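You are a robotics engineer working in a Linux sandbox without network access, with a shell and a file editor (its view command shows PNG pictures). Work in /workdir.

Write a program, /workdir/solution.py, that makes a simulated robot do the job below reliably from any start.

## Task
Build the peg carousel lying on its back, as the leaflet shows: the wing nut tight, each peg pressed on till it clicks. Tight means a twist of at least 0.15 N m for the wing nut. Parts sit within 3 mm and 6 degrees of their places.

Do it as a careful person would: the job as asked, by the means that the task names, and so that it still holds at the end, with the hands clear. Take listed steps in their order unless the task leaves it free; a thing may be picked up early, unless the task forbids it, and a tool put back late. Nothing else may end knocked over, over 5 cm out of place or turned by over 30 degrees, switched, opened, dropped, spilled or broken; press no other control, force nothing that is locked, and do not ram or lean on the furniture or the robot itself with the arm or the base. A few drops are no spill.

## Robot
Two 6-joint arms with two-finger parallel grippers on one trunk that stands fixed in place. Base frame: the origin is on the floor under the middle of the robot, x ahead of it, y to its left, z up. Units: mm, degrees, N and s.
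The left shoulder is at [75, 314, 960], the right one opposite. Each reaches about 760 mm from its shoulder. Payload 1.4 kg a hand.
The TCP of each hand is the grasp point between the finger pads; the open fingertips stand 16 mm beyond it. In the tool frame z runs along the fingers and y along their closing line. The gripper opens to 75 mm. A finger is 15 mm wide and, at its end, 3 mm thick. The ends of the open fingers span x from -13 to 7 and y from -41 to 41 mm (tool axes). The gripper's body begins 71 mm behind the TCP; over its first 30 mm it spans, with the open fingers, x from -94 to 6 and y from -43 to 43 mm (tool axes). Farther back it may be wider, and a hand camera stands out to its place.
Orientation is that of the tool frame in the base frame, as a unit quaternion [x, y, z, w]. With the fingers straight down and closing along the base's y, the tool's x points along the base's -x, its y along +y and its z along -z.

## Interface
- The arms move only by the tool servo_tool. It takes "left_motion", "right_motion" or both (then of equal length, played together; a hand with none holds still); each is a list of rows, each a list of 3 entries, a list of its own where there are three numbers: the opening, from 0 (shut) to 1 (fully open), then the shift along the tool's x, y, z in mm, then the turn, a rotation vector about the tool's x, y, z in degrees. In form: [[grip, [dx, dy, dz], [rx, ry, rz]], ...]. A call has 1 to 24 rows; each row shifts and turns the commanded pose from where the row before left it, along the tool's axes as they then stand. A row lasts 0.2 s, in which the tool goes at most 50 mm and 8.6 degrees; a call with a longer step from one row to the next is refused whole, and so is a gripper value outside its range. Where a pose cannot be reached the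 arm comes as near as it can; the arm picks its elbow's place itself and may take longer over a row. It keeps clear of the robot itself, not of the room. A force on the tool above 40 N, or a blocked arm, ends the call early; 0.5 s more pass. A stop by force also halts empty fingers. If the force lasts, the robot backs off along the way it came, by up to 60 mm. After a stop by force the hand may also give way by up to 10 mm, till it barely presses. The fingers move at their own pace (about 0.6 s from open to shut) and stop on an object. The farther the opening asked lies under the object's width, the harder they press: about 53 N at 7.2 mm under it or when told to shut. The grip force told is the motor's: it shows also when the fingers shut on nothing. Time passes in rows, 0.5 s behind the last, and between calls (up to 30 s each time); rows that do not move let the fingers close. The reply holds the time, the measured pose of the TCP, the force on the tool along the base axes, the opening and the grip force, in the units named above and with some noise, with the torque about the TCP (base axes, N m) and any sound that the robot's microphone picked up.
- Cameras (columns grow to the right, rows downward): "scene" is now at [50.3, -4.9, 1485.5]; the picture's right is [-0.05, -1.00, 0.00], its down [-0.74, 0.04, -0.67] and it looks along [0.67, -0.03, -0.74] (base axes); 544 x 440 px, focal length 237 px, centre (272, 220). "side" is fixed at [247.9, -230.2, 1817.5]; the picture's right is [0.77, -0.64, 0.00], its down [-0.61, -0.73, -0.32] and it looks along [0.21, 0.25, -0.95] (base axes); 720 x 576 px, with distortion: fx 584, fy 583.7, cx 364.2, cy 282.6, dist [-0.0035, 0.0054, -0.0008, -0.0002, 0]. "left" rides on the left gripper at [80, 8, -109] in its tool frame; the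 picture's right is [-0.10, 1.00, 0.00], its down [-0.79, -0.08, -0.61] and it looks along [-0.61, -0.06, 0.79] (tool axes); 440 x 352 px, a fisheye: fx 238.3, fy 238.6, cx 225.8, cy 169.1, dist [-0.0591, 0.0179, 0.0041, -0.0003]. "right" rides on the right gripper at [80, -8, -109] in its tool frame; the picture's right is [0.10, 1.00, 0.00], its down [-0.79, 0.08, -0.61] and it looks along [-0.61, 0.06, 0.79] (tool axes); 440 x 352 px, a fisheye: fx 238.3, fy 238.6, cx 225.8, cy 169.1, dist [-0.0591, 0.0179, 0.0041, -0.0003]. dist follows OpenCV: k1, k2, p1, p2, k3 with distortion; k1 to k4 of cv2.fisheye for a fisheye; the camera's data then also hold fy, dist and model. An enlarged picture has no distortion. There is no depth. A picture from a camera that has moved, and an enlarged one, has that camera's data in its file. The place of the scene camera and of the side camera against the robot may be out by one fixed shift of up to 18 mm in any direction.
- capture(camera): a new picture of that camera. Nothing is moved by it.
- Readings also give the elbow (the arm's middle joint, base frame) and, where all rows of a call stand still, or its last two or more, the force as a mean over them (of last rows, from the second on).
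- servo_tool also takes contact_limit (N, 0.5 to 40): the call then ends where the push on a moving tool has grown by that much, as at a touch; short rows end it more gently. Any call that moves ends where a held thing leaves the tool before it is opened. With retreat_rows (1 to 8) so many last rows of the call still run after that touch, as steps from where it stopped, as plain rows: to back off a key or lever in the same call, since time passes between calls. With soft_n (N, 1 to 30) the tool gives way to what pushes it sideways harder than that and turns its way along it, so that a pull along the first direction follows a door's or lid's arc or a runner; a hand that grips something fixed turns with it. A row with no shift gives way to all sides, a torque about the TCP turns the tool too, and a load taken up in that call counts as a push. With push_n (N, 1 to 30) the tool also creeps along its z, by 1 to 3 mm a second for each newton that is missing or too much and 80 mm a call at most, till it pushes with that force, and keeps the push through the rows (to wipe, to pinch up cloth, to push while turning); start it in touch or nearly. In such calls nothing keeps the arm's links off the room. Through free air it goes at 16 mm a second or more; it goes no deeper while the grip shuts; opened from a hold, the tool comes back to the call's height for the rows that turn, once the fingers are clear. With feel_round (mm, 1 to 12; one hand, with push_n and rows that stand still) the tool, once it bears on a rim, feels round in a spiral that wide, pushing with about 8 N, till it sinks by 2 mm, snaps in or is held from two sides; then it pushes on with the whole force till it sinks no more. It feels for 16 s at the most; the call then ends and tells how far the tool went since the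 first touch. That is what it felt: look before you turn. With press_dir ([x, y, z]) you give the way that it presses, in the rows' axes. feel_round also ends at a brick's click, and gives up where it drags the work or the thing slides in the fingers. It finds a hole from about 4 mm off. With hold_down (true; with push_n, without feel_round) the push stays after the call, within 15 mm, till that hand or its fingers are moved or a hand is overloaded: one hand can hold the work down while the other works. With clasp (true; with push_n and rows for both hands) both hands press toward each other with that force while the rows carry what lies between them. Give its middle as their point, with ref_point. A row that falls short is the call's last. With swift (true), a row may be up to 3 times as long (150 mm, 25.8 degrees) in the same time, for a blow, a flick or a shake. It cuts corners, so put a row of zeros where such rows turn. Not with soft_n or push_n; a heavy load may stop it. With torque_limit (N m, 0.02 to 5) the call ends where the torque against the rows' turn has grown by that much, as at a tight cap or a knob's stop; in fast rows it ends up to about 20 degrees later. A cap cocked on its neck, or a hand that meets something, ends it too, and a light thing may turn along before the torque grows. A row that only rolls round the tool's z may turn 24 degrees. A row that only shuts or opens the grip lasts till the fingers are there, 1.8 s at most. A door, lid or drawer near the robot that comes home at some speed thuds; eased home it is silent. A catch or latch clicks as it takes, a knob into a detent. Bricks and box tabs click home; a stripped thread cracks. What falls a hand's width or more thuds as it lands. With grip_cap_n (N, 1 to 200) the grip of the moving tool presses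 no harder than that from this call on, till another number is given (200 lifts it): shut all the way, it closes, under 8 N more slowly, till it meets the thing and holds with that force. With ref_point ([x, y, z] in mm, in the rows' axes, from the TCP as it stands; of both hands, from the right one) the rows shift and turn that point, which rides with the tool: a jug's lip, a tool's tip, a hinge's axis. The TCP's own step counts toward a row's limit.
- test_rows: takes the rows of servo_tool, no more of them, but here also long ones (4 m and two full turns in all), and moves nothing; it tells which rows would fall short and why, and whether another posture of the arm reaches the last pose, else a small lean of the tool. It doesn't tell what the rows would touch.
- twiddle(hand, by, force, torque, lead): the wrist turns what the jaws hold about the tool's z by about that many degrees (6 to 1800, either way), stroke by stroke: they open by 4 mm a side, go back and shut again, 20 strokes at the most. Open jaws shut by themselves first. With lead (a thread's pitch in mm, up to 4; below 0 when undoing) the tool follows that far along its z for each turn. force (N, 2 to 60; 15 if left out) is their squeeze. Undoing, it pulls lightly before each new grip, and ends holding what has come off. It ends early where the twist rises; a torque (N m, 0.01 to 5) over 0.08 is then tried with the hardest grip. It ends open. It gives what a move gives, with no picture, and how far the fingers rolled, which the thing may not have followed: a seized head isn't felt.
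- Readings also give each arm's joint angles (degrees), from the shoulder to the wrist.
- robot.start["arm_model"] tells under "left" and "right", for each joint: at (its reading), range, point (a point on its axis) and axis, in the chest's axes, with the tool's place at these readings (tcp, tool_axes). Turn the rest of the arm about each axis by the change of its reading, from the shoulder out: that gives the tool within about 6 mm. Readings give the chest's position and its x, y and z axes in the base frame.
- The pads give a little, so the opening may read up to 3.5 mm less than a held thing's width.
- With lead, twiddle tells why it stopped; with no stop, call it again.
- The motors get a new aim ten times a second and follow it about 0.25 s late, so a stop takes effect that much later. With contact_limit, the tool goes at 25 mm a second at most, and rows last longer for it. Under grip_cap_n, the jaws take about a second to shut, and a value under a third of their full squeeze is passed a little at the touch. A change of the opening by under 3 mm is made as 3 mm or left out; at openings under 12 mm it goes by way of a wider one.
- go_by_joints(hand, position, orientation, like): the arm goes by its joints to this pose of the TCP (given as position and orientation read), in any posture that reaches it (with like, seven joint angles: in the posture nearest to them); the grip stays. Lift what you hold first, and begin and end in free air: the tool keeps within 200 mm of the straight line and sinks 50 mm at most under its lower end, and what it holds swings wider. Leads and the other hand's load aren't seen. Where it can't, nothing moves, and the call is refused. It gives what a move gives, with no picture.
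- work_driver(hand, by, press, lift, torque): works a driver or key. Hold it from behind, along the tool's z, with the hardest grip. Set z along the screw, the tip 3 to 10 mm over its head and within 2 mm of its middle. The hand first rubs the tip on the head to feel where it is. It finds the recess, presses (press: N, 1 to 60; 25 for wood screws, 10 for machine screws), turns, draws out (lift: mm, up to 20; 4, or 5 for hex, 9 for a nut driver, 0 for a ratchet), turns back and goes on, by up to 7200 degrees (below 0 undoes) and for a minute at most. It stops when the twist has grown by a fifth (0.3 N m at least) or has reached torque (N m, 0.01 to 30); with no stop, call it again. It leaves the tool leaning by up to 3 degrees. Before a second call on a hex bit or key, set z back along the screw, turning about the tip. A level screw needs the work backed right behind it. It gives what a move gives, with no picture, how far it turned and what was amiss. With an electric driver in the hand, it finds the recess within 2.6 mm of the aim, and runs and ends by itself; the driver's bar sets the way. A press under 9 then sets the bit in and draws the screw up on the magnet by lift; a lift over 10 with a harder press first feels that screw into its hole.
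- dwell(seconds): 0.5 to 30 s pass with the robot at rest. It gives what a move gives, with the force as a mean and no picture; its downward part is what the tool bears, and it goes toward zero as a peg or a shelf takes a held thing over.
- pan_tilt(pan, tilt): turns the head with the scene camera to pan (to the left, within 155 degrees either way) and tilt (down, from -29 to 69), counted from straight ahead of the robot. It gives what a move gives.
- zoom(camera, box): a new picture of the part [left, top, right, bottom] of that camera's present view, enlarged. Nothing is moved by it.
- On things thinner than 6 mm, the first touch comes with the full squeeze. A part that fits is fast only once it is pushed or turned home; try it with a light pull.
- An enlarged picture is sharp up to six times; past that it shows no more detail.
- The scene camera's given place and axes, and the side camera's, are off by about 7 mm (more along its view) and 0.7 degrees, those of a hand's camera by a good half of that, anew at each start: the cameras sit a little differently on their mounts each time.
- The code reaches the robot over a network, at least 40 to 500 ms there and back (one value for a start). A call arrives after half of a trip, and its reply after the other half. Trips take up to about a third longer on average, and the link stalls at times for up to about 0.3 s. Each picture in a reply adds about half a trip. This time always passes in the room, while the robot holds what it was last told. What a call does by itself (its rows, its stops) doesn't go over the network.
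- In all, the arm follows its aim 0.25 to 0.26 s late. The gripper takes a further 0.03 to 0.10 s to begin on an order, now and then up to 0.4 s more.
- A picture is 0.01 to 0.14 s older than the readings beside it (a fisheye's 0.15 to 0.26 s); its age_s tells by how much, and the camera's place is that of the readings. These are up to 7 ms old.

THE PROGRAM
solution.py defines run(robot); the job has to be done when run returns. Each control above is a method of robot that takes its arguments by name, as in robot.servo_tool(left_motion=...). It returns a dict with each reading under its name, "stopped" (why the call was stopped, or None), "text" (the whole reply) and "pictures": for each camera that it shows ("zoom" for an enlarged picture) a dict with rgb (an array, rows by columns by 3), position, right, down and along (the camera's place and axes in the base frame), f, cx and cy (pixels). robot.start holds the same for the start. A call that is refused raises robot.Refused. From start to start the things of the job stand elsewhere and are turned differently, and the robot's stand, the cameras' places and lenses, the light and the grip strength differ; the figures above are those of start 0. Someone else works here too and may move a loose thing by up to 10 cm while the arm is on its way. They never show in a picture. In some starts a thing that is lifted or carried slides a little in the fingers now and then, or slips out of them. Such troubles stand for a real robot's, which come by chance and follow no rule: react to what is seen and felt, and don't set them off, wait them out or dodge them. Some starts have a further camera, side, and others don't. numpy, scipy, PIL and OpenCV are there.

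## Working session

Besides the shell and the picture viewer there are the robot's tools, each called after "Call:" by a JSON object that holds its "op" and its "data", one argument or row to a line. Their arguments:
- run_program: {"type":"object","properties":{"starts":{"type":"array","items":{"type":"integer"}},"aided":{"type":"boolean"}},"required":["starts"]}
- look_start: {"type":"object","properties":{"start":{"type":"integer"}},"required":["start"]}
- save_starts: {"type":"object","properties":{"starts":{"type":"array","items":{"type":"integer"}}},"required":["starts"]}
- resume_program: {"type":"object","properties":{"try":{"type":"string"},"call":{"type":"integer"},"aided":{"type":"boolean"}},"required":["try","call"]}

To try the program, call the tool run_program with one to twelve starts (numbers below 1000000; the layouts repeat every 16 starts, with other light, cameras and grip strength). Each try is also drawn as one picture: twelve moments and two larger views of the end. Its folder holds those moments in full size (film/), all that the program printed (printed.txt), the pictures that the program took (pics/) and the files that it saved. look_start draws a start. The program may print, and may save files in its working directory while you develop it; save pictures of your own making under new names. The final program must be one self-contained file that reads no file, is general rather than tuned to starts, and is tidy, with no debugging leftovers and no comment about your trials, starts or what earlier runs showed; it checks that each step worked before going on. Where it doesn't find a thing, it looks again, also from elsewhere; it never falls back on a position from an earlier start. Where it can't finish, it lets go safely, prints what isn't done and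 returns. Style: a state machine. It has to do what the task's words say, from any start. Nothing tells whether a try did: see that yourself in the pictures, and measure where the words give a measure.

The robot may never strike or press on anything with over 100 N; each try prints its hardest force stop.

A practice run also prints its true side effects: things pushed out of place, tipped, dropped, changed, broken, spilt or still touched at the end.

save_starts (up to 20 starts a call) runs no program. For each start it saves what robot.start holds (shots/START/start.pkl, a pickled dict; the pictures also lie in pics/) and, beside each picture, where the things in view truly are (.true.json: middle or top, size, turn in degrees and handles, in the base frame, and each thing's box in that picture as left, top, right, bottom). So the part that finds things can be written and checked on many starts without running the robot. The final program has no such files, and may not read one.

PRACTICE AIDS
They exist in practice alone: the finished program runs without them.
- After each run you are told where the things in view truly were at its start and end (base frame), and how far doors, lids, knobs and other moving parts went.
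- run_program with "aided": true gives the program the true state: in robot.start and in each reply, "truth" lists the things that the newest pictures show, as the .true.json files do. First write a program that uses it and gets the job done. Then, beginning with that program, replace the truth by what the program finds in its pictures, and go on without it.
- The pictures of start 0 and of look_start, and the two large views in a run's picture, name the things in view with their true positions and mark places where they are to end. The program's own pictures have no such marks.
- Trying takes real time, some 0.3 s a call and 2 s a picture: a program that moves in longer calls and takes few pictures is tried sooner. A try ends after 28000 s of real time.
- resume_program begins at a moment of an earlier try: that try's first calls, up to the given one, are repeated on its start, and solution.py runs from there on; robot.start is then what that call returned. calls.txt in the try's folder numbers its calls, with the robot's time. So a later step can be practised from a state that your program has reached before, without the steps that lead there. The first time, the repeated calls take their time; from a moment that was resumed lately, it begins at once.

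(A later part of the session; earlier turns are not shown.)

```bash
cd /workdir && cat src/e_kin.py src/f_hand.py src/g_find.py
```

```text
# ---------------------------------------------------------------------------------------------
# Kinematics. Joints: swing, shoulder, elbow, wrist pitch, wrist yaw, roll
# ---------------------------------------------------------------------------------------------
SHOULDER_Z, SHOULDER_OUT, UPPER_ARM, FOREARM, WRIST_LINK = 960.0, 20.0, 263.9, 252.3, 74.0
WRIST_TO_TCP = np.array([44.1, 0.0, 166.3])
JOINT_LOW = np.array([-140.0, -88.0, 9.0, -74.2, -88.0, -118.0])
JOINT_HIGH = np.array([140.0, 118.0, 161.0, 101.7, 88.0, 118.0])
WORKING_POSTURE = np.array([0.0, 47.5, 64.0, 68.5, 0.0, 0.0])


class Chain:
    """An arm whose joints read short by `zero`. At the working posture the TCP's place reads true even so."""

    def __init__(self, shoulder, zero=np.zeros(6)):
        self.base, self.zero = np.array([shoulder[0], shoulder[1], SHOULDER_Z]), zero
        self.base = self.base + (self.forward(WORKING_POSTURE - zero) - self.forward(WORKING_POSTURE))[:3, 3]

    def forward(self, q):
        q = q + self.zero
        a = np.radians(np.cumsum(q[1:4]))
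        links = np.array([UPPER_ARM, FOREARM, WRIST_LINK])
        swing = about(2, q[0])
        R = swing @ about(1, q[1:4].sum()) @ about(0, q[4]) @ about(2, q[5])
        wrist = self.base + swing @ (SHOULDER_OUT + links @ np.sin(a), 0, links @ np.cos(a))
        return pose(wrist + R @ WRIST_TO_TCP, R)

    def inverse(self, T):
        """The joint angles for a pose; the elbow comes out negative where it is out of reach."""
        x, y, z = T[:3, 3] - T[:3, :3] @ WRIST_TO_TCP - self.base
        swing = np.degrees(np.arctan2(y, x))
        R = about(2, -swing) @ T[:3, :3]
        pitch = np.arctan2(R[0, 2], R[2, 2]) % (2 * np.pi)
        out = np.hypot(x, y) - SHOULDER_OUT - WRIST_LINK * np.sin(pitch)
        up = z - WRIST_LINK * np.cos(pitch)
        cosine = (out ** 2 + up ** 2 - UPPER_ARM ** 2 - FOREARM ** 2) / (2 * UPPER_ARM * FOREARM)
        elbow = np.arccos(max(cosine, -1)) if cosine <= 1 else -np.arccosh(cosine)
        shoulder = np.arctan2(out, up) - np.arctan2(FOREARM * np.sin(elbow), UPPER_ARM + FOREARM * np.cos(elbow))
        return np.r_[swing, np.degrees([shoulder, elbow, pitch - shoulder - elbow,
                                        np.arcsin(np.clip(-R[1, 2], -1, 1)), np.arctan2(R[1, 0], R[1, 1])])] - self.zero

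    def levers(self, q, point):
        """For a degree of each joint: how a point of the tool shifts, and how the tool turns."""
        T = self.forward(q)
        moved = [self.forward(q + 0.1 * step) for step in np.eye(6)]
        return np.array([np.r_[apply(M, point) - apply(T, point), rotvec(M @ inv(T))] for M in moved]).T / 0.1

    def margin(self, T):
        """How many degrees the tightest joint has to spare at this pose."""
        q = self.inverse(T)
        return min((q - JOINT_LOW).min(), (JOINT_HIGH - q).min())

    def within_reach(self, T, margin=8.0):
        """The pose itself, or else the same place with the fingers leaning outward as far as needed."""
        outward = unit((T[:3, 3] - self.base) * (1, 1, 0))
        options = [pose(T[:3, 3], rot(np.cross(outward, UP) * lean) @ T[:3, :3]) for lean in range(0, 70, 3)]
        return max(options, key=lambda option: min(self.margin(option), margin))


# ---------------------------------------------------------------------------------------------
# One arm with its gripper and camera. Its joints are soft, stick within a band round their
# aim, and read a few degrees off; `band` and `chain` hold what has been learned about that.
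# ---------------------------------------------------------------------------------------------
FULL_OPENING = 75.0
FRICTION_BAND = np.array([0.3, 1.3, 0.8, 0.6, 0.7, 0.6])
STIFFNESS = np.radians([80.0, 80.0, 80.0, 10.0, 10.0, 10.0])
SHOULDER = np.eye(6)[1]
PARKED = np.array([55.0, 0.0, 100.0, 80.0, 0.0, 0.0])
ZERO_DOUBT = np.array([0.4, 1.2, 1.2, 3.0, 2.0, 1.2])
ZERO_DRIFT = np.array([0.0, 0.08, 0.08, 0.15, 0.15, 0.05])
LEVEL_NOISE = np.array([0.7, 0.4, 0.4])


class Trouble(Exception):
    """A step did not go as it should."""


class Hand:
    def __init__(self, robot, side):
        self.robot, self.side = robot, side
        self.chain = self.nominal = Chain(robot.start["arm_model"][side]["point"][0])
        self.lens = robot.start["pictures"][side]
        self.doubt = np.diag(ZERO_DOUBT ** 2)
        self.band = np.array([FRICTION_BAND, FRICTION_BAND])
        self.clicked = False
        self.note(robot.start)
        self.aim = self.read
        self.levelled_at = self.joints
        self.opening = FULL_OPENING
        self.mount = inv(self.read) @ View(self.lens).camera
        self.mount_known = self.parked = False

    def note(self, reply):
        self.reply = reply  # dbg
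        self.clicked |= any(sound in (reply.get("heard") or "") for sound in ("snap", "click"))
        self.read = pose(reply[self.side + "_position"],
                         Rotation.from_quat(reply[self.side + "_orientation"]).as_matrix())
        self.joints = self.nominal.inverse(self.read)
        self.width = reply[self.side + "_width"]
        self.force = np.array(reply.get(self.side + "_mean force", reply[self.side + "_force"]))
        self.twist = reply[self.side + "_torque"][2]
        self.angles = reply[self.side + "_joint angles"]
        return reply

    @property
    def tool(self):
        """The best estimate of where the tool truly is."""
        return self.chain.forward(self.joints)

    def send(self, targets, **options):
        """Plays joint targets, one row each."""
        aims = [self.aim]
        for target in np.clip(targets, JOINT_LOW + 1, JOINT_HIGH - 1):
            last, aim = aims[-1], self.nominal.forward(target)
            count = int(row_share(last, aim) / 0.95) + 1
            aims += [blend(last, aim, share) for share in np.arange(1, count + 1) / count]
        self.parked = False
        for first in range(0, len(aims) - 1, 24):
            way = aims[first:first + 25]
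            steps = [inv(a) @ b for a, b in zip(way, way[1:])]
            rows = [[self.opening / FULL_OPENING, s[:3, 3].tolist(), rotvec(s).tolist()] for s in steps]
            reply = self.note(self.robot.servo_tool(**{self.side + "_motion": rows}, **options))
            self.aim = way[-1]
            log_call(self)  # dbg
            if reply["stopped"]:
                self.aim = self.read
                raise Trouble(reply["stopped"])

    def move(self, commands, pace=0.7, load=None, **options):
        """Follows joint commands in short rows, aiming ahead of them by the friction and any load."""
        steps = [self.joints]
        for command in commands:
            for count in itertools.count(1):
                between = np.linspace(steps[-1], command, count + 1)
                way = [self.chain.forward(q) for q in between]
                if all(row_share(a, b) < pace for a, b in zip(way, way[1:])):
                    break
            steps += list(between[1:])
        lead, targets = np.zeros(6), []
        for last, step in zip(steps, steps[1:]):
            lead = np.clip(lead + 4 * (step - last), -FRICTION_BAND, FRICTION_BAND)
            targets.append(step + lead + (self.give(step, *load) if load else 0))
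        self.send(targets + [targets[-1], targets[-1] - lead], **options)

    def nudge(self, step):
        """Turns joints by small angles with a pulse that just overcomes their friction."""
        start, which = self.joints, (np.int32(step > 0), np.arange(6))
        pulse = start + step + np.sign(step) * self.band[which]
        self.send([pulse, pulse, start + step])
        short = np.sign(step) * (start + step - self.joints)
        self.band[which] = np.clip(self.band[which] + 0.5 * short, 0.3 * FRICTION_BAND, 2.2 * FRICTION_BAND)

    def steer(self, goal, tolerance, point=(0, 0, 0)):
        """Brings a point of the tool close to its goal, the last bit with the wrist alone.

        What is left is an error in the direction in which the shoulder moves the point."""
        for _ in range(14):
            error = self.chain.inverse(goal) - self.joints
            levers = self.chain.levers(self.joints, point)[:3]
            miss = apply(goal, point) - apply(self.tool, point)
            step = error * (np.abs(error) > (np.inf,) * 5 + (0.4 + tolerance / 2,))
            lower, step[3], step[4] = np.linalg.solve(levers[:, [1, 3, 4]], miss - levers @ step)
            lean = np.hypot((error - step)[1:4].sum() - lower, (error - step)[4])
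            trace("  steer", miss, lower, lean, step[3:])  # dbg
            if lean > 0.8 + tolerance / 2 or abs(lower) > 0.22 + tolerance / 20:
                step = error * (np.abs(error) > (0.15, 0.15, 0.2, 0.3, 0.3, 0.4))
            elif np.linalg.norm(levers @ step) > tolerance or step[5]:
                step[3:5] *= np.linalg.norm(levers * step, axis=0)[3:5] > tolerance / 2
            else:
                break
            self.nudge(step)

    def relax(self):
        """Aims at where the joints are, so that the tool neither presses nor pulls."""
        self.send([self.joints])

    def give(self, joints, point, force, twist=(0, 0, 0)):
        """How far the joints must be aimed past their places for the tool to exert this load."""
        levers = self.chain.levers(joints, point)
        return (force @ levers[:3] / np.radians(1000) + twist @ levers[3:]) / STIFFNESS

    def grip(self, opening, **options):
        self.opening = min(opening, FULL_OPENING)
        self.send([self.nominal.inverse(self.aim)] * 2, **options)

    def line(self, *goals):
        """Joint commands for straight moves through these poses."""
        commands = []
        for start, goal in zip((self.tool,) + goals, goals):
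            count = int(row_share(start, goal) / 0.6) + 1
            commands += [self.chain.inverse(blend(start, goal, share)) for share in np.arange(1, count + 1) / count]
        return commands

    def raised(self, T, height):
        return self.chain.within_reach(shifted(T, UP * max(0.0, height - T[2, 3])))

    def rise(self, height):
        """Joint commands that go straight up, the fingers leaning only as late as the reach demands."""
        start = self.tool
        return self.line(*(self.raised(start, z) for z in np.linspace(start[2, 3], max(height, start[2, 3]), 4)))

    def route(self, goal, height):
        """Joint commands that go up to a height, across by the joints, and down to the goal."""
        commands = self.rise(height)
        down = [self.chain.inverse(self.raised(goal, z)) for z in np.linspace(max(height, goal[2, 3]), goal[2, 3], 4)]
        for q in np.linspace(commands[-1], down[0], int(np.abs(down[0] - commands[-1]).max() / 15) + 2)[1:]:
            commands.append(self.chain.inverse(self.raised(self.chain.forward(q), height)))
        return commands + down[1:]

    def reset_aim(self):
        """Makes the commanded pose known again, which drifts over many rows. For free air only."""
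        place = self.read
        self.note(self.robot.go_by_joints(hand=self.side, position=place[:3, 3].tolist(),
                                          orientation=Rotation.from_matrix(place[:3, :3]).as_quat().tolist(),
                                          like=list(self.angles)))
        self.aim = place
        trace("reset", self.joints - self.nominal.inverse(place), self.reply["clock"])  # dbg

    def park(self, height):
        """Moves the hand out of the head's view, open unless it holds something."""
        if not self.parked:
            self.opening = FULL_OPENING * bool(self.opening)
            self.move(self.route(self.chain.forward(PARKED * (np.sign(self.chain.base[1]), 1, 1, 1, 1, 1)), height))
            self.parked = True

    def look(self, points):
        """An enlarged picture that holds these points."""
        camera = self.tool @ self.mount
        reply = self.robot.zoom(camera=self.side, box=zoom_box(self.lens, apply(inv(camera), points)))
        view = View(reply["pictures"]["zoom"], camera)
        view.screens = [(PALM, self.tool)] + [(finger, self.tool @ pose((0, side * self.width / 2, 0)))
                                              for side, finger in FINGERS.items()]
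        return view

    def find_fingers(self):
        """Corrects the camera's place on the hand by where its picture shows the open fingers."""
        view = self.look(apply(self.tool, [(6, y, z) for y in (-55, 55) for z in (30, -45)]))
        view.screens = []
        fit = fit_shape(view, OPEN_FINGERS, self.tool, (4, 4, 4, 0.3, 0.3, 0.3), reaches=(30, 20, 12, 8, 5, 3))
        if fit.good(0.6):
            self.mount, self.mount_known = inv(fit.T) @ view.camera, fit.share > 0.8
        trace("mount", self.mount[:3, 3], fit.share)  # dbg

    def level_by(self, fit, z):
        """Learns the joints' zero errors from a fitted part that is known to stand upright at height z."""
        seen = inv(self.tool) @ fit.T

        def misfit(zero):
            T = Chain(self.nominal.base, zero).forward(self.joints) @ seen
            return np.r_[T[2, 3] - z, np.degrees(T[:2, 2])]

        R = fit.T[:3, :3]
        pick = np.zeros((3, 6))
        pick[0, :3], pick[1, 3:], pick[2, 3:] = R[2], R[1], -R[0]
        noise = 3 * pick @ fit.spread @ pick.T + np.diag(LEVEL_NOISE ** 2)
        moved = min(np.abs(self.joints - self.levelled_at).max() / 40, 1.0)
        self.doubt += np.diag(ZERO_DRIFT ** 2) * moved
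        zero = self.chain.zero
        J = np.array([misfit(zero + step) - misfit(zero) for step in np.eye(6)]).T
        gain = self.doubt @ J.T @ np.linalg.inv(J @ self.doubt @ J.T + noise)
        self.chain = Chain(self.nominal.base, zero - gain @ misfit(zero))
        self.doubt = (np.eye(6) - gain @ J) @ self.doubt
        self.levelled_at = self.joints
        return self.tool @ seen


def row_share(a, b):
    """How much of the longest row of servo_tool the step from pose a to pose b takes."""
    step = inv(a) @ b
    turn = np.degrees(np.arccos(np.clip((np.trace(step[:3, :3]) - 1) / 2, -1, 1)))
    return max(np.linalg.norm(step[:3, 3]) / 50, turn / 8.6)


# ---------------------------------------------------------------------------------------------
# Finding things in a picture without knowing where they are
# ---------------------------------------------------------------------------------------------
WORK_AREA = ((130.0, 720.0), (-620.0, 620.0))
TRAY_HALF = 133.0
CELL = 2.0


def plan_of(view, z, image):
    """A picture redrawn from above at height z: its values, where it has any, and the cells' places."""
    x, y = np.meshgrid(*(np.arange(low, high, CELL) for low, high in WORK_AREA), indexing="ij")
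    places = np.dstack([x, y, np.full(x.shape, z)])
    pixels = view.project(places)
    steep = unit(view.camera[:3, 3] - places)[..., 2] > 0.6
    inside = view.contains(pixels, 2) & steep
    window = ndimage.find_objects(inside.astype(int))
    window = window[0] if window else (slice(0, 4), slice(0, 4))
    return view.sample(pixels[window], np.float32(image)), inside[window], places[window]


def peaks(score, least, spacing, most):
    score = score.copy()
    rows, columns = np.indices(score.shape)
    for _ in range(most):
        best = np.unravel_index(score.argmax(), score.shape)
        if score[best] < least:
            return
        yield best
        score[np.hypot(rows - best[0], columns - best[1]) < spacing / CELL] = -np.inf


def find_rectangles(view, z, half, lighter, yaws, least, spacing, most):
    """Poses of rectangles at height z that are lighter, or else darker, than what is round them."""
    light, inside, places = plan_of(view, z, np.log(cv2.GaussianBlur(view.rgb.mean(2), (0, 0), 0.7) + 20))
    slopes = np.array(np.gradient(cv2.GaussianBlur(light, (0, 0), 0.8))) * inside
    slopes /= np.linalg.norm(slopes, axis=0) + 0.03
    reach = int(np.hypot(*half) / CELL) + 3
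    offsets = np.dstack(np.mgrid[-reach:reach + 1, -reach:reach + 1]) * CELL
    scores = []
    for yaw in yaws:
        body = np.clip((half - np.abs(offsets @ about(2, yaw)[:2, :2])).min(2) / CELL + 0.5, 0, 1)
        outline = np.array(np.gradient(body))
        outline /= np.linalg.norm(outline, axis=0).sum() * (1 if lighter else -1)
        scores.append(sum(cv2.filter2D(np.float32(s), -1, np.float32(o), borderType=cv2.BORDER_CONSTANT)
                          for s, o in zip(slopes, outline)))
    return [flat(*places[cell], yaws[np.argmax([s[cell] for s in scores])])
            for cell in peaks(np.max(scores, axis=0), least, spacing, most)]


def find_trays(view):
    return find_rectangles(view, TABLE_Z + 10, (TRAY_HALF, TRAY_HALF), False, np.arange(0, 90, 3), 0.2, 260, 2)


def find_table_edge(view):
    """How far ahead the light table top begins."""
    light, inside, places = plan_of(view, TABLE_Z, np.log(view.rgb.mean(2) + 20))
    middle = np.abs(places[0, :, 1]) < 160
    profile = np.median(light[:, middle], axis=1)
    level = np.percentile(profile[inside[:, middle].all(1) & (places[:, 0, 0] > 380)], 70)
    on_top = ndimage.binary_opening(ndimage.binary_closing(profile > level - 0.45, np.ones(2)), np.ones(30))
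    return places[on_top.argmax(), 0, 0]


def colour_mask(view, colour):
    smooth = cv2.GaussianBlur(view.rgb, (0, 0), 0.8)
    lit = smooth[smooth.mean(2) >= np.median(smooth.mean(2))]
    smooth /= np.median(lit / (lit.mean(1, keepdims=True) + 1), axis=0)
    chroma = smooth - smooth.mean(2, keepdims=True)
    tint = chroma @ unit(CHROMA[colour])
    return (tint > 0.09 * (smooth.mean(2) + 40)) & (tint > 0.85 * np.linalg.norm(chroma, axis=2))


def seeds(view, shape):
    """Places that look like this kind of part, each with the ways it may be turned."""
    if shape is ARM:
        bars = find_rectangles(view, TRAY_Z + ARM_TOP, (56.0, 7.0), True, np.arange(0, 180, 5), 0.2, 24, 9)
        return [(T[:3, 3], yaw_of(T) + np.array([0, 180])) for T in bars]
    size, least, most, yaws = {DISC: (12, 0.3, 4, [0]), NUT: (7, 0.2, 5, range(0, 180, 20)),
                               PEG: (10, 0.15, 9, range(0, 180, 30))}[shape]
    mask, inside, places = plan_of(view, TRAY_Z + shape.middle[2], colour_mask(view, shape.colour))
    density = np.subtract(*(cv2.GaussianBlur(mask, (0, 0), k * size / CELL) for k in (1, 3))) * inside
    tops = np.where(density >= ndimage.maximum_filter(density, 5), density, 0)
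    return [(places[cell], yaws) for cell in peaks(tops, least, 2.5 * size, most)]


def spot_hub(view, shape):
    """The hub, found by its round plate, which the disc may cover, and its hook. None if it is not there."""
    teal, _, places = plan_of(view, TABLE_Z + 4, colour_mask(view, TEAL))
    plate = np.maximum(teal, plan_of(view, TABLE_Z + 4, colour_mask(view, YELLOW))[0])
    offsets = np.dstack(np.mgrid[-62:63, -62:63]) * CELL
    radius = np.linalg.norm(offsets, axis=2)

    def contrast(image, inner, outer):
        kernel = np.float32(inner / inner.sum() - outer / outer.sum())
        return cv2.filter2D(image, -1, kernel, borderType=cv2.BORDER_CONSTANT)

    scores = []
    for yaw in range(0, 360, 5):
        wire = KDTree(apply(flat(0, 0, 0, yaw + HOOK_YAW), HOOK_WIRE)[:, :2]).query(offsets)[0]
        scores.append(contrast(teal, wire < 3, (6 < wire) & (wire < 11) & (radius > 48)))
    score = np.max(scores, axis=0) + contrast(plate, radius < 41, (47 < radius) & (radius < 60))
    for cell in peaks(score, 0.75, 30, 2):
        guess = flat(*places[cell][:2], TABLE_Z, 5 * np.argmax([s[cell] for s in scores]))
        fit = fit_shape(view, shape, guess, (8, 8, 3, 1.5, 1.5, 4), reaches=(8, 6, 4, 3, 2.5))
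        trace("hub", score[cell], fit.share, fit.count, (inv(guess) @ fit.T)[:3, 3], rotvec(inv(guess) @ fit.T))  # dbg
        if fit.good(0.5):
            return upright(fit.T, TABLE_Z)
    return None


def spot(views, shape, wanted, floor_at, others=()):
    """The upright parts of one kind that the pictures show best, besides the `others`."""
    found = []
    for view, place, yaws in ((view, *seed) for view in views for seed in seeds(view, shape)):
        sure = [fit for fit in found if fit.good(0.8)]
        if len(sure) >= wanted:
            break
        taken = [apply(T, shape.middle) for T in [fit.T for fit in sure] + [T for s, T in others if s is shape]]
        if any(np.linalg.norm((place - other)[:2]) < 20 for other in taken):
            continue
        guess = flat(place[0], place[1], floor_at(place), 0) @ pose(-shape.middle * (1, 1, 0))
        around = list(others) + [(shape, fit.T) for fit in sure]
        starts = search_shape(view, shape, guess, 14, yaws, others=around, keep=2)
        fits = [fit_shape(view, shape, T, (8, 8, 3, 1.5, 1.5, 20), around, NARROW) for T in starts]
        best = max(fits, key=lambda fit: fit.share, default=Fit(guess))
        if best.good(0.68) and all(np.linalg.norm((apply(best.T, shape.middle) - other)[:2]) > 14 for other in taken):
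            found.append(best)
    chosen = []
    for fit in sorted(found, key=lambda fit: -fit.share):
        if all(np.linalg.norm(apply(fit.T, shape.middle) - apply(T, shape.middle)) > 14 for T in chosen):
            chosen.append(fit.T)
    trace("spot", shape.colour, sorted(round(float(fit.share), 2) for fit in found))  # dbg
    return chosen[:wanted]
```

```bash
cd /workdir && cat src/h_plan.py src/i_table.py
```

```text
# ---------------------------------------------------------------------------------------------
# The leaflet's steps, and the choice of grasps
# ---------------------------------------------------------------------------------------------
def block_corners(low, high):
    return np.array(list(itertools.product(*zip(low, high))), float)


class Kind:
    """How one kind of part is handled.

    `pinch` is the point of the part that goes between the pads, `depth` how far beyond the TCP it
    lies then. `entry` is the part's height over its seat when it first touches the pin or stud;
    `lookout` higher, it does not hide that seat from the hand's camera."""

    def __init__(self, name, shape, side, pinch, depth, yaws, width, opening, period,
                 entry=0.0, tolerance=0.0, rest=0.0, lookout=25.0, play=(4, 1, 4, 1, 4, 1), focus=None,
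                 sways=(0,), rolls=(0,), pitches=(0, 8, 12, 16, 19, 22, 25, 28, 34), easy_pitch=90):
        self.name, self.shape, self.side, self.width, self.opening = name, shape, side, width, opening
        self.period, self.entry, self.tolerance, self.rest, self.play = period, entry, tolerance, rest, play
        self.lookout, self.sways = lookout, sways
        self.focus = block_corners(*focus) if focus else shape.around(pose(), 5)
        self.grasps = [[pose(pinch, tool_turn(yaw, pitch, r)) @ pose((0, 0, -depth)) for r in (roll, 0)]
                       + [0.1 * pitch + 1.5 * max(0, pitch - easy_pitch) + 0.3 * abs(roll)]
                       for yaw in yaws for pitch in pitches for roll in rolls]

    def variants(self, T):
        """The poses that are as good as this one."""
        return [T @ flat(0, 0, 0, yaw) for yaw in range(0, 360, self.period)]


ALL_ROUND = range(0, 360, 15)
HUBS = Kind("hub", HUB, "left", (0, 0, 32), 6.0, ALL_ROUND, 7.8, 36, 360, pitches=(0, 10, 20, 30, 38))
ARMS = Kind("arm", ARM, "left", (33, 0, 11), 10.0, [0], 13.8, 29, 360, PIN_TOP - ARM_UNDERSIDE, 0.9,
            focus=((-10, -10, 0), (60, 10, 20)), sways=(-3, 0, 3), rolls=(0, -6, 6, -12, 12, -18, 18))
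DISCS = Kind("disc", DISC, "right", (0, 0, 5), 11.5, ALL_ROUND, 54.5, 75, 30, CENTRE_STUD_TOP - ARM_TOP, 1.8,
             lookout=70.0, play=(4, 4, 4, 3, 3, 1), pitches=(0, 8, 14, 18, 21, 24, 27, 30))
NUTS = Kind("wing nut", NUT, "right", (0, 0, 16), 9.0, (90, 270), 42.0, 68, 30,
            CENTRE_STUD_TOP - ARM_TOP - DISC_TOP, 1.0, 7.0, play=(1, 4, 4, 4, 2, 6), sways=range(0, 180, 15),
            pitches=(10, 14, 18, 20, 22, 24, 27, 30))
WINGS = Kind("wing nut", NUT, "right", (0, 0, 16), 9.0, (90, 270), 42.0, 75, 180, pitches=(15, 10, 20, 5, 25, 0, 32))
PEGS = Kind("peg", PEG, "right", (0, 0, 52), 4.0, (0, 180), 12.2, 44, 180, ARM_STUD_TOP - ARM_TOP, 1.1, 7.0,
            lookout=40.0, focus=((-14, -12, -8), (14, 12, 62)), rolls=(0, -6, 6, -12, 12), easy_pitch=16)


class Step:
    """One part's place in the carousel, in the hub's frame, and the step whose part carries it."""

    def __init__(self, kind, seat, carrier=None):
        self.kind, self.seat, self.place, self.carrier = kind, seat, seat, carrier
        self.done, self.tries = False, 0


def leaflet_steps():
    arms = [Step(ARMS, flat(0, 0, 0, slot) @ pose((PIN_RADIUS, 0, 0))) for slot in SLOT_ORDER]
    middle = [Step(DISCS, pose((0, 0, ARM_TOP))), Step(NUTS, pose((0, 0, ARM_TOP + DISC_TOP)))]
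    return arms + middle + [Step(PEGS, arm.seat @ pose((ARM_STUD, 0, ARM_TOP)), arm) for arm in arms]


def block(low, high):
    return Solid(block_corners(low, high), HIDDEN, spacing=100)


HAND_BODY = [block((-94, -58, -105), (8, 58, -59)), block((-82, -38, -200), (-6, 38, -105)),
             block((66, -24, -136), (104, 24, -98)), block((-6, -16, -132), (70, 16, -112))]
BARE_FINGERS = {side: finger_shape(side, HIDDEN) for side in (-1, 1)}
TRUNK = np.array([(x, y, z) for x, z in ((165, 800), (165, 850), (165, 895), (115, 895))
                  for y in range(-400, 401, 25)], float)


def obstacles(things):
    return np.vstack([TRUNK] + [apply(T, shape.outline) for shape, T in things])


def clearance(T, opening, points):
    """About how far the hand at this pose stays from the points and, but for its fingers, the trays."""
    local = apply(inv(T), points)
    local = local[np.linalg.norm(local - (0, 0, -70), axis=1) < 180]
    gaps = [apply(T, solid.corners)[:, 2].min() - TABLE_Z - 13 for solid in HAND_BODY]
    for solids, y in [(HAND_BODY, 0)] + [(BARE_FINGERS[side], side * opening / 2) for side in (-1, 1)]:
        gaps += [((local - (0, y, 0)) @ solid.planes[:, :3].T + solid.planes[:, 3]).max(1).min(initial=99)
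                 for solid in solids]
    return min(gaps)


def strain(hand, T, opening=0.0, points=None):
    """0 for an easy pose, more for one near the arm's limits or near other things, inf for no pose."""
    margin = hand.chain.margin(T)
    if margin < 6:
        return np.inf
    gap = 20 if points is None else clearance(T, opening, points)
    stretch = max(0, 30 - hand.chain.inverse(T)[2])
    return np.inf if gap < 2 else 0.3 * max(0, 22 - margin) + 0.4 * stretch + 0.6 * max(0, 10 - gap)


def seat_strain(hand, kind, T, points=None):
    """The strain at a seat. A press aims far past it, and the robot follows no aim close to its trunk."""
    cost = strain(hand, T, kind.width + 12, points)
    if kind is PEGS and np.isfinite(cost):
        joints = hand.chain.inverse(T)
        aim = hand.chain.forward(joints + hand.give(joints, (0, 0, 50), -26 * UP))
        cost += 1.5 * max(0, -1 - clearance(aim, 0, TRUNK))
    return cost


def choose_grasp(hand, kind, part, seats, points, seat_points, failed):
    """The easiest way to take a part and put it in one of the seats: cost, grasp, pose in the hand."""
    best = (np.inf, None, None)
    for grasp, square, cost in sorted(kind.grasps, key=lambda option: option[2]):
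        cost += 4 * sum(np.abs(rotvec(inv(grasp) @ other)).max() < 7 for other in failed)
        if cost < best[0] and np.isfinite(strain(hand, part @ grasp)):
            cost += strain(hand, part @ grasp, kind.opening, points)
            if cost < best[0]:
                cost += min(seat_strain(hand, kind, seat @ square, seat_points) for seat in seats)
                best = min(best, (cost, grasp, inv(square)), key=lambda option: option[0])
    return best


def seat_cost(hand, kind, seat, held=None):
    """How hard it is for a hand to bring a part to this seat, with any grasp or the one it has."""
    if held is not None:
        return min(seat_strain(hand, kind, variant @ inv(held)) for variant in kind.variants(seat))
    best = np.inf
    for grasp, square, cost in kind.grasps:
        if cost < best and np.array_equal(grasp, square):
            best = min(best, cost + seat_strain(hand, kind, seat @ square))
    return best


def hub_way(start, site, turn, count):
    return [flat(*(start[:3, 3] + share * (site - start[:3, 3])), yaw_of(start) + share * turn)
            for share in np.linspace(0, 1, count)]


def overhang(hub, arms, edge):
    """How far the feet of these arms come too near to the table's edge."""
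    return max([0.0] + [edge + 8 - apply(hub @ arm.seat, (ARM_STUD, 0, 0))[0] for arm in arms])


def step_cost(hand, table, hub, step, held=None):
    """How hard a step is with the hub at this pose. A peg needs the table under its arm's foot."""
    if step.carrier and overhang(hub, [step.carrier], table.edge):
        return np.inf
    return seat_cost(hand, step.kind, hub @ step.seat, held)


def choose_shift(worker, movers, table, site):
    """Which hand takes the hub, how, and by how much it turns it so that the next seats are in reach.

    It is taken by its stud, or by the nut once that is on, and then only turned the way that tightens."""
    steps = table.pending(table.pending()[0].kind)
    kind, handle = table.handle()
    arms = [step for step in table.steps if step.kind is ARMS]
    mounted = [step for step in arms if step.done]
    points = obstacles(table.strewn() + [thing for thing in table.built() if thing[0] is PEG])
    options = []
    for turn in range(-180, 181 if kind is HUBS else 1, 5):
        way = hub_way(table.hub, site, turn, 12)
        costs = [step_cost(worker, table, way[-1], step) for step in steps[:4 if steps[0] in arms else 6]]
        cost = np.minimum(costs, 12).sum() + 10 * (min(costs if steps[0].carrier else costs[:1]) > 5) + abs(turn) / 200
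        if mounted and kind is HUBS:
            swept = max(overhang(hub, mounted, table.edge) for hub in way[2:])
            cost += abs(turn) / 100 + overhang(way[-1], arms, table.edge) + swept
        options.append((cost, turn))
    best = (np.inf, None, None, None)
    for cost, turn in sorted(options):
        way = hub_way(table.hub, site, turn, 5 if mounted else 2)
        for hand, (grasp, _, extra) in itertools.product(movers, kind.grasps):
            total = cost + extra + (hand is not worker)
            for hub, near in [(hub, None) for hub in way] + [(way[0], points)]:
                if total < best[0]:
                    total += strain(hand, hub @ handle @ grasp, kind.opening, near) / 2
            best = min(best, (total, hand, grasp, turn), key=lambda option: option[0])
    if best[1] is None:
        raise Trouble("the hub is out of reach")
    return best[1:]


def choose_stroke(hands, place):
    """The hand and grasp that can turn the nut by half a turn, and the nut's yaw at the end of such a stroke."""
    best = (3.0, None, None, None)
    for hand, (rank, (grasp, _, _)) in itertools.product(hands, enumerate(WINGS.grasps[:len(WINGS.grasps) // 2])):
        margins = np.array([hand.chain.margin(flat(*place, yaw) @ grasp) for yaw in range(0, 360, 10)])
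        worst = ndimage.minimum_filter1d(margins, 21, mode="wrap")
        merit = min(worst.max(), 14) - 0.5 * rank + 2 * (hand.side == WINGS.side)
        if worst.max() > 4:
            best = max(best, (merit, hand, grasp, 10 * worst.argmax() - 90), key=lambda option: option[0])
    if best[1] is None:
        raise Trouble("the wing nut is out of reach")
    return best[1:]


def tray_gap(trays, places):
    """How far places lie outside the nearest tray; below zero on a tray."""
    gaps = [np.full(np.shape(places)[:-1], 999.0)]
    for tray in trays:
        out = np.abs(apply(inv(tray), places)[..., :2]) - TRAY_HALF
        gaps.append(np.linalg.norm(np.maximum(out, 0), axis=-1) + np.minimum(out.max(-1), 0))
    return np.min(gaps, axis=0)


def site_costs(hands, table, places):
    """How ill places suit the hub: it needs room for the whole carousel, near to the arms that work on it."""
    room = tray_gap(table.trays, places)
    for shape, T in table.strewn():
        if table.floor_at(T[:3, 3]) == TABLE_Z:
            room = np.minimum(room, np.linalg.norm(places[:, None, :2] - apply(T, shape.box)[:, :2], axis=2).min(1) - 5)
    reach = np.max([np.linalg.norm((places - hand.chain.base)[:, :2], axis=1) for hand in hands], axis=0)
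    inset = places[:, 0] - table.edge
    return (reach / 10 + np.maximum(0, reach - 440) ** 2 / 50 + 0.5 * np.maximum(0, 330 - places[:, 0])
            + 1.5 * np.maximum(0, 138 - inset) + 20 * np.maximum(0, 112 - inset)
            + 0.6 * np.maximum(0, 168 - room) + 8 * np.maximum(0, 145 - room))


def choose_site(hands, table):
    """The best place for the hub, and how much worse its present place is."""
    places = np.array([(x, y, TABLE_Z) for x in range(300, 600, 3) for y in range(-261, 262, 3)] + [table.hub[:3, 3]])
    costs = site_costs(hands, table, places)
    return places[costs.argmin()], costs[-1] - costs.min()
# ---------------------------------------------------------------------------------------------
# What is known of the things on the table
# ---------------------------------------------------------------------------------------------
MOST_HEAD_ERROR = 36.0


class Part:
    def __init__(self, kind, T):
        self.kind, self.T = kind, T


class Table:
    def __init__(self, robot):
        self.robot = robot
        self.steps = leaflet_steps()
        self.hub, self.loose, self.trays, self.edge = None, [], [], None
        self.head_error, self.head_errors = np.zeros(3), []
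        self.nut = next(step for step in self.steps if step.kind is NUTS)
        self.tight, self.unseen, self.lens = False, [], None

    def pending(self, kind=None):
        return [step for step in self.steps if not step.done and kind in (None, step.kind)]

    def riders(self, but=None):
        return [(step.kind.shape, step.place) for step in self.steps if step.done and step is not but]

    def carousel(self):
        return Loaded(HUB, self.riders())

    def built(self, but=None):
        return [(HUB, self.hub)] + [(shape, self.hub @ T) for shape, T in self.riders(but)]

    def strewn(self, but=None):
        return [(part.kind.shape, part.T) for part in self.loose if part is not but]

    def handle(self):
        """What the hub is held by to move it, and where on the hub that is."""
        return (WINGS, self.nut.place) if self.nut.done else (HUBS, pose())

    def floor_at(self, place):
        return TRAY_Z if tray_gap(self.trays, place) < 0 else TABLE_Z

    def picture(self, xs, ys):
        """An enlarged picture of a part of the table, from the head."""
        corners = np.array(list(itertools.product(xs, ys, (TABLE_Z, TABLE_Z + 60)))) - self.head_error
        box = zoom_box(self.lens, apply(inv(View(self.lens).camera), corners))
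        view = View(self.robot.zoom(camera="scene", box=box)["pictures"]["zoom"])
        view.camera = shifted(view.camera, self.head_error)
        return view

    def survey(self, in_hand, close_views=()):
        """Finds the things in the head's pictures and any others. Tells whether the next step has what it needs."""
        self.robot.pan_tilt(pan=0, tilt=58)
        self.lens = self.robot.capture(camera="scene")["pictures"]["scene"]
        whole = self.picture((120, 720), (-540, 540))
        middle, left, right = (self.picture((230, 690), ys) for ys in ((-210, 210), (90, 500), (-500, -90)))
        self.trays, self.edge = find_trays(whole), find_table_edge(whole)
        hubs = (spot_hub(view, self.carousel()) for view in (middle, left, right, *close_views))
        self.hub, self.loose = next((hub for hub in hubs if hub is not None), None), []
        if self.hub is None:
            return False
        self.check_seats(in_hand)
        for kind in (PEGS, DISCS, NUTS, ARMS):
            views = ([left, middle, right] if kind is ARMS else [right, middle, left]) + list(close_views)
            wanted = len(self.pending(kind)) - (kind is in_hand)
            unseen = [step for step in self.unseen if step.kind is kind]
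            found = spot(views, kind.shape, wanted + len(unseen), self.floor_at, self.built() + self.strewn())
            self.loose += [Part(kind, upright(T, self.floor_at(apply(T, kind.shape.middle)))) for T in found]
            for step in unseen[:max(0, len(found) - wanted)]:
                step.done = False
        self.tight &= self.nut.done
        for view in (middle, left, right):  # dbg
            show(view, self.built() + self.strewn(), "survey", index=True)  # dbg
        for view in close_views:  # dbg
            show(view, self.built() + self.strewn(), "close", index=True)  # dbg
        return all(step.kind in [in_hand] + [part.kind for part in self.loose] for step in self.pending()[:1])

    def check_seats(self, in_hand):
        """Notes mounted parts that are not to be seen, and a part that has fallen into its seat."""
        view = self.picture(*(self.hub[:2, 3, None] + (-140, 140)))
        hub = fit_shape(view, self.carousel(), self.hub, (4, 4, 5, 1, 1, 2), reaches=(10,) + NARROW).T

        def seated(step):
            others = [(Loaded(HUB, self.riders(step)), hub)]
            starts = [hub @ step.place @ flat(0, 0, 0, yaw) for yaw in step.kind.sways]
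            return max(fit_shape(view, step.kind.shape, T, (2, 2, 1.5, 0.5, 0.5, 3), others, NARROW).merit()
                       for T in starts)

        self.unseen = [step for step in self.steps if step.done and seated(step) < 0.45]
        trace("seated", [(int(step.done), round(seated(step), 2)) for step in self.steps])  # dbg
        show(view, [(self.carousel(), hub)], "seats")  # dbg
        for step in self.pending()[:1]:
            step.done = step.kind not in (PEGS, in_hand) and seated(step) > 0.65

    def correct(self, by):
        """Takes in how far from the head's sighting a hand has found a thing, and shifts the rest to match."""
        error = (self.head_error + by) * (1, 1, 0)
        if np.linalg.norm(error) < MOST_HEAD_ERROR:
            self.head_errors.append(error)
            change = np.median(self.head_errors[-3:], axis=0) - self.head_error
            self.head_error, self.edge = self.head_error + change, self.edge + change[0]
            self.trays = [shifted(tray, change) for tray in self.trays]
            for part in self.loose:
                part.T = shifted(part.T, change)
```

```bash
cd /workdir && sed -n 1,260p src/j_job.py
```

```text
# ---------------------------------------------------------------------------------------------
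# The state machine: each state is a method that returns the next one
# ---------------------------------------------------------------------------------------------
MOST_TROUBLES, MOST_SHIFTS, MOST_STROKES, MOST_STATES = 4, 5, 30, 600
HOVER = 4.5
PEG_PRESSES, MOST_LEAD = (8, 13, 17, 20, 23, 26, 29, 32), 140.0
SEARCH_PLACES = np.array([(370, 330), (540, 330), (540, 110), (370, 110)])
SCREW_PRESS, TIGHT_TWIST, OVER_WINGS = 24.0, 0.23, 22.0


def backed_off(T, by):
    return T @ pose((0, 0, -by))


class Job:
    def __init__(self, robot):
        self.robot, self.table = robot, Table(robot)
        self.hands = {side: Hand(robot, side) for side in ("left", "right")}
        self.hand = self.hands["left"]
        self.task = self.step = self.part = self.held = self.base = self.turn = None
        self.stroke = self.home = self.located = None
        self.arm_height, self.touch = TABLE_Z, 0.0
        self.troubles = self.shifts = self.strokes = 0
        self.twists, self.failed = [0.1], []

    def run(self, state=None):
        state = state or self.survey
        for _ in range(MOST_STATES):
            trace("STATE", state.__name__)  # dbg
            checkpoint(self, state)  # dbg
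            try:
                state = state()
            except (Trouble, self.robot.Refused) as trouble:
                print(f"{state.__name__}: {trouble}")
                trace("TROUBLE", trouble)  # dbg
                self.troubles += 1
                state = self.recover if self.troubles < MOST_TROUBLES + 3 else None
            if state is None:
                break
        undone = [step.kind.name for step in self.table.steps if not step.done or step in self.table.unseen]
        undone += ["tightening the wing nut"] * (not self.table.tight)
        print("Not done: " + ", ".join(undone) if undone else "The carousel is built.")

    # ----- helpers ---------------------------------------------------------------------------
    @property
    def height(self):
        """A height at which the hand in use, and what it holds, passes over everything."""
        return 850.0 if self.hand.side == "left" and self.table.pending(ARMS) else 905.0

    def site(self):
        return choose_site(self.hands.values() if not self.table.tight else [self.hands[PEGS.side]], self.table)

    def in_hand(self):
        return [(self.step.kind.shape, self.hand.tool @ self.held)] if self.part else []

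    def sight(self, shape, guess, radius, others=(), turns=(0,), level=True):
        """Finds an upright thing with the camera of the hand in use."""
        others, fit = list(others) + self.in_hand(), Fit(guess)
        for radius in (radius, radius + 18):
            if not fit.good(0.5):
                view = self.hand.look(shape.around(guess, radius + 8))
                fit = find_shape(view, shape, guess, radius, others, turns)
                if radius > 25 and fit.good(0.4):
                    view = self.hand.look(shape.around(fit.T, 8))
                    fit = find_shape(view, shape, fit.T, 4, others)
        show(view, [(shape, fit.T)], f"sight {fit.share:.2f}", others)  # dbg
        if not fit.good(0.5):
            raise Trouble("a part is not where it was seen before")
        T = upright(self.hand.level_by(fit, guess[2, 3]), guess[2, 3]) if level else upright(fit.T, fit.T[2, 3])
        trace("sight", fit.share, fit.count, "raw", (fit.T - guess)[:3, 3], "now", (T - guess)[:2, 3], wrap(yaw_of(T) - yaw_of(guess)), "zero", self.hand.chain.zero)  # dbg
        return T

    def sight_hub(self, radius, turns=(-6, 0, 6)):
        table = self.table
        table.hub = self.sight(table.carousel(), table.hub, radius, turns=turns)

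    def sight_nut(self, turns):
        table = self.table
        nut = self.sight(NUT, table.hub @ table.nut.place, 9, turns=turns, level=False)
        table.hub = flat(*nut[:2, 3], TABLE_Z, yaw_of(table.hub))
        table.nut.place = inv(table.hub) @ nut
        return nut

    def close_in(self, kind, grasp):
        """From just short of a grasp, goes in and grips."""
        hand = self.hand
        hand.move(hand.line(backed_off(grasp, 15)), pace=0.2)
        hand.steer(backed_off(grasp, 15), 2.0)
        hand.move(hand.line(grasp), pace=0.12)
        self.take(kind, grasp)

    def take(self, kind, grasp):
        hand = self.hand
        hand.steer(grasp, 1.2)
        trace("grasp error", (inv(grasp) @ hand.tool)[:3, 3], rotvec(inv(grasp) @ hand.tool))  # dbg
        hand.grip(0)
        trace("width", hand.width)  # dbg
        if not -4.5 < hand.width - kind.width < 2.5:
            raise Trouble(f"the fingers have missed the {kind.name}")

    def let_go(self, opening, back=30.0):
        hand = self.hand
        hand.relax()
        hand.grip(opening)
        self.held = self.part = None
        hand.clicked = False
        if back:
            hand.move(hand.line(shifted(hand.tool, back * UP)), pace=0.2)

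    @property
    def seat(self):
        carrier = self.step.carrier
        return self.base @ (inv(carrier.seat) if carrier else pose()) @ self.step.seat @ self.turn

    def measure_held(self, slack):
        """Finds the held part in a close picture."""
        hand, kind = self.hand, self.step.kind
        part, others = hand.tool @ self.held, self.table.built()
        view = hand.look(apply(part, kind.focus))
        fit = fit_shape(view, kind.shape, part, slack, others, reaches=(20, 12, 8, 5, 3, 2.5))
        show(view, [(kind.shape, fit.T)], f"held {fit.share:.2f}", others)  # dbg
        if not fit.good(0.4, 25):
            raise Trouble(f"the {kind.name} is not to be seen in the fingers")
        trace("held", fit.share, fit.count, (inv(part) @ fit.T)[:3, 3], rotvec(inv(part) @ fit.T))  # dbg
        self.held = inv(hand.tool) @ fit.T

    def measure_hub(self, first):
        table, hand, others = self.table, self.hand, self.in_hand()
        if first:
            view = hand.look(HUB.around(table.hub, 24))
            fit = find_shape(view, table.carousel(), table.hub, 22, others, (-4, 0, 4), (10, 10, 3, 1, 1, 6))
            show(view, [(table.carousel(), fit.T)], f"first {fit.share:.2f}", others)  # dbg
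            table.hub = fit.T
        view = hand.look(HUB.around(table.hub, 6))
        slack = (8, 8, 8, 3, 3, 6) if first else (6, 6, 3, 1, 1, 4)
        fit = find_shape(view, table.carousel(), table.hub, 4, others, (-4, 0, 4), slack)
        show(view, [(table.carousel(), fit.T)], f"hub {fit.share:.2f}", others)  # dbg
        trace("hub fit", fit.share, fit.count)  # dbg
        if not fit.good(0.45):
            raise Trouble("the hub is not where it was seen before")
        self.base = table.hub = hand.level_by(fit, TABLE_Z) if first else fit.T

    def measure_arm(self, first):
        """Finds the arm that is to carry the peg. Its height is not taken from the picture, and its
        lengthwise place only at first, since a peg close over it may hide its end."""
        table, arm = self.table, self.step.carrier
        others = self.in_hand() + table.built(arm)
        guess = upright(table.hub @ arm.place, self.arm_height)
        view = self.hand.look(apply(guess, ring(36, ARM_TOP, (ARM_STUD - 16, 0))))
        starts = itertools.product((0, -4, 4), (0, -3, 3, -6, 6)) if first else [(0, 0), (0, -2), (0, 2)]
        slack = (2 if first else 0.2, 2, 0.1, 0.1, 0.1, 2)
        fits = [fit_shape(view, ARM, guess @ flat(along, 0, 0, swing), slack, others, (12, 8, 5, 3, 2.5))
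                for along, swing in starts]
        fit = max(fits, key=lambda fit: fit.count * (2 * fit.share - 1))
        show(view, [(ARM, fit.T)], f"arm {fit.share:.2f}", others)  # dbg
        trace("arm fit", fit.share, fit.count, (inv(guess @ pose((96, 0, 17))) @ fit.T @ pose((96, 0, 17)))[:2, 3], yaw_of(inv(guess) @ fit.T))  # dbg
        if not fit.good(0.5, 30):
            raise Trouble("an arm is not where it was seen before")
        self.take_arm(fit.T)

    def take_arm(self, T):
        """Takes in the pose of the peg's arm, which has some play in its slot."""
        table, arm = self.table, self.step.carrier
        self.base = upright(T, self.arm_height)
        arm.place = arm.seat @ flat(0, 0, 0, np.clip(yaw_of(inv(table.hub @ arm.seat) @ T), -5, 5))
        self.step.place = arm.place @ inv(arm.seat) @ self.step.seat
        table.hub = upright(T @ inv(arm.place), TABLE_Z)

    def feel_arm(self, rise):
        """Takes in that touch has found the arm this much higher than it was thought."""
        self.arm_height = np.clip(self.arm_height + np.clip(rise, -3.5, 3.5), TABLE_Z - 5, TABLE_Z + 4)
        trace("feel", rise, "arm height", self.arm_height)  # dbg

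    @property
    def offset(self):
        """The held part's pose from its seat."""
        return inv(self.seat) @ self.hand.tool @ self.held

    def measure(self, first=False, down=False):
        """Finds the held part and what it goes onto, unless it is down on an arm, which it then hides."""
        kind = self.step.kind
        self.measure_held(kind.play if first else np.minimum(kind.play, 1.0))
        if not self.step.carrier:
            self.measure_hub(first)
        elif not down:
            self.measure_arm(first)
        trace("measure off", self.offset[:3, 3], rotvec(self.offset), "base", self.base[2, 3], np.degrees(self.base[:2, 2]), true_offset(self), "zero", self.hand.chain.zero)  # dbg

    def landing(self, height):
        """The turn of the shoulder alone that brings the part to this height over its seat, and its pose then."""
        hand = self.hand
        turns = np.arange(-5, 8, 0.05)
        poses = [inv(self.seat) @ hand.chain.forward(hand.joints + turn * SHOULDER) @ self.held
                 for turn in turns]
        best = int(np.argmin([abs(T[2, 3] - height) for T in poses]))
        return turns[best], poses[best]

    # ----- states ----------------------------------------------------------------------------
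    def survey(self):
        """With both hands aside, finds everything with the head's camera."""
        for hand in self.hands.values():
            hand.park(905.0)
            if hand.opening and not hand.mount_known:
                hand.find_fingers()
        self.located = None
        return self.plan if self.table.survey(self.part and self.part.kind) else self.search

    def search(self):
        """Looks for what the head has not found with the hands' cameras, from over the table."""
        views = []
        for hand in self.hands.values():
            for x, y in SEARCH_PLACES * (1, np.sign(hand.chain.base[1])):
                over = pose((x, y, TABLE_Z), tool_turn(0, 15))
                hand.move(hand.route(hand.chain.within_reach(backed_off(over, 185)), 905.0))
                views.append(hand.look(ring(140, TABLE_Z, (x, y))))
            hand.park(905.0)
        if not self.table.survey(self.part and self.part.kind, views):
            raise Trouble("the hub or the next part is nowhere to be seen standing")
        return self.plan

    def plan(self):
        """Chooses the next task and the hand for it."""
        table = self.table
        if table.nut.done and not table.tight:
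            hand, self.task = choose_stroke(self.hands.values(), (table.hub @ table.nut.place)[:3, 3])[0], self.reach_nut
        elif table.pending():
            kind = table.pending()[0].kind
            hand, self.task = self.hands[kind.side], self.fetch
            options = table.pending(kind) if kind is PEGS else table.pending()[:1]
            held = self.held if self.part and self.part.kind is kind else None
            costs = [step_cost(hand, table, table.hub, step, held) for step in options]
            self.step = options[int(np.argmin(costs))]
            site, loss = self.site()
            trace("plan", kind.name, np.array(costs), table.hub[:2, 3], yaw_of(table.hub), "site", site[:2], loss, "edge", table.edge)  # dbg
            patience = self.shifts + bool(self.part)
            ill_placed = kind in (ARMS, DISCS) and loss > (60 if table.riders() else 12) + 20 * patience
            if ill_placed or min(costs) > 6 + 4 * patience:
                hand, self.task = choose_shift(hand, self.hands.values(), table, site)[0], self.shift_hub
            elif held is not None:
                self.task = self.carry
        else:
            return self.inspect
        if self.part and self.task != self.carry:
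            hand, self.task = self.hand, self.put_back
        if hand is not self.hand:
            self.hand.park(905.0)
            self.hand = hand
        return self.task if self.located is hand else self.locate

    def locate(self):
        """Finds the hub with the hand's own camera, which ties the head's view to that hand."""
        table, hand, before = self.table, self.hand, self.table.hub
        poses = [pose(before[:3, 3], tool_turn(yaw, pitch)) @ pose((-15, 0, 0)) for yaw in ALL_ROUND for pitch in (0, 12, 24, 36)]
        poses = [backed_off(T, (T[2, 3] - self.height) / T[2, 2]) for T in poses]
        hand.move(hand.route(min(poses, key=lambda T: strain(hand, T) + angle_between(-UP, T[:3, 2]) / 10
                                 + abs(hand.chain.inverse(T)[5]) / 50), self.height))
        hand.reset_aim()
        self.sight_hub(48)
        if self.located is not hand:
            table.head_errors.clear()
```

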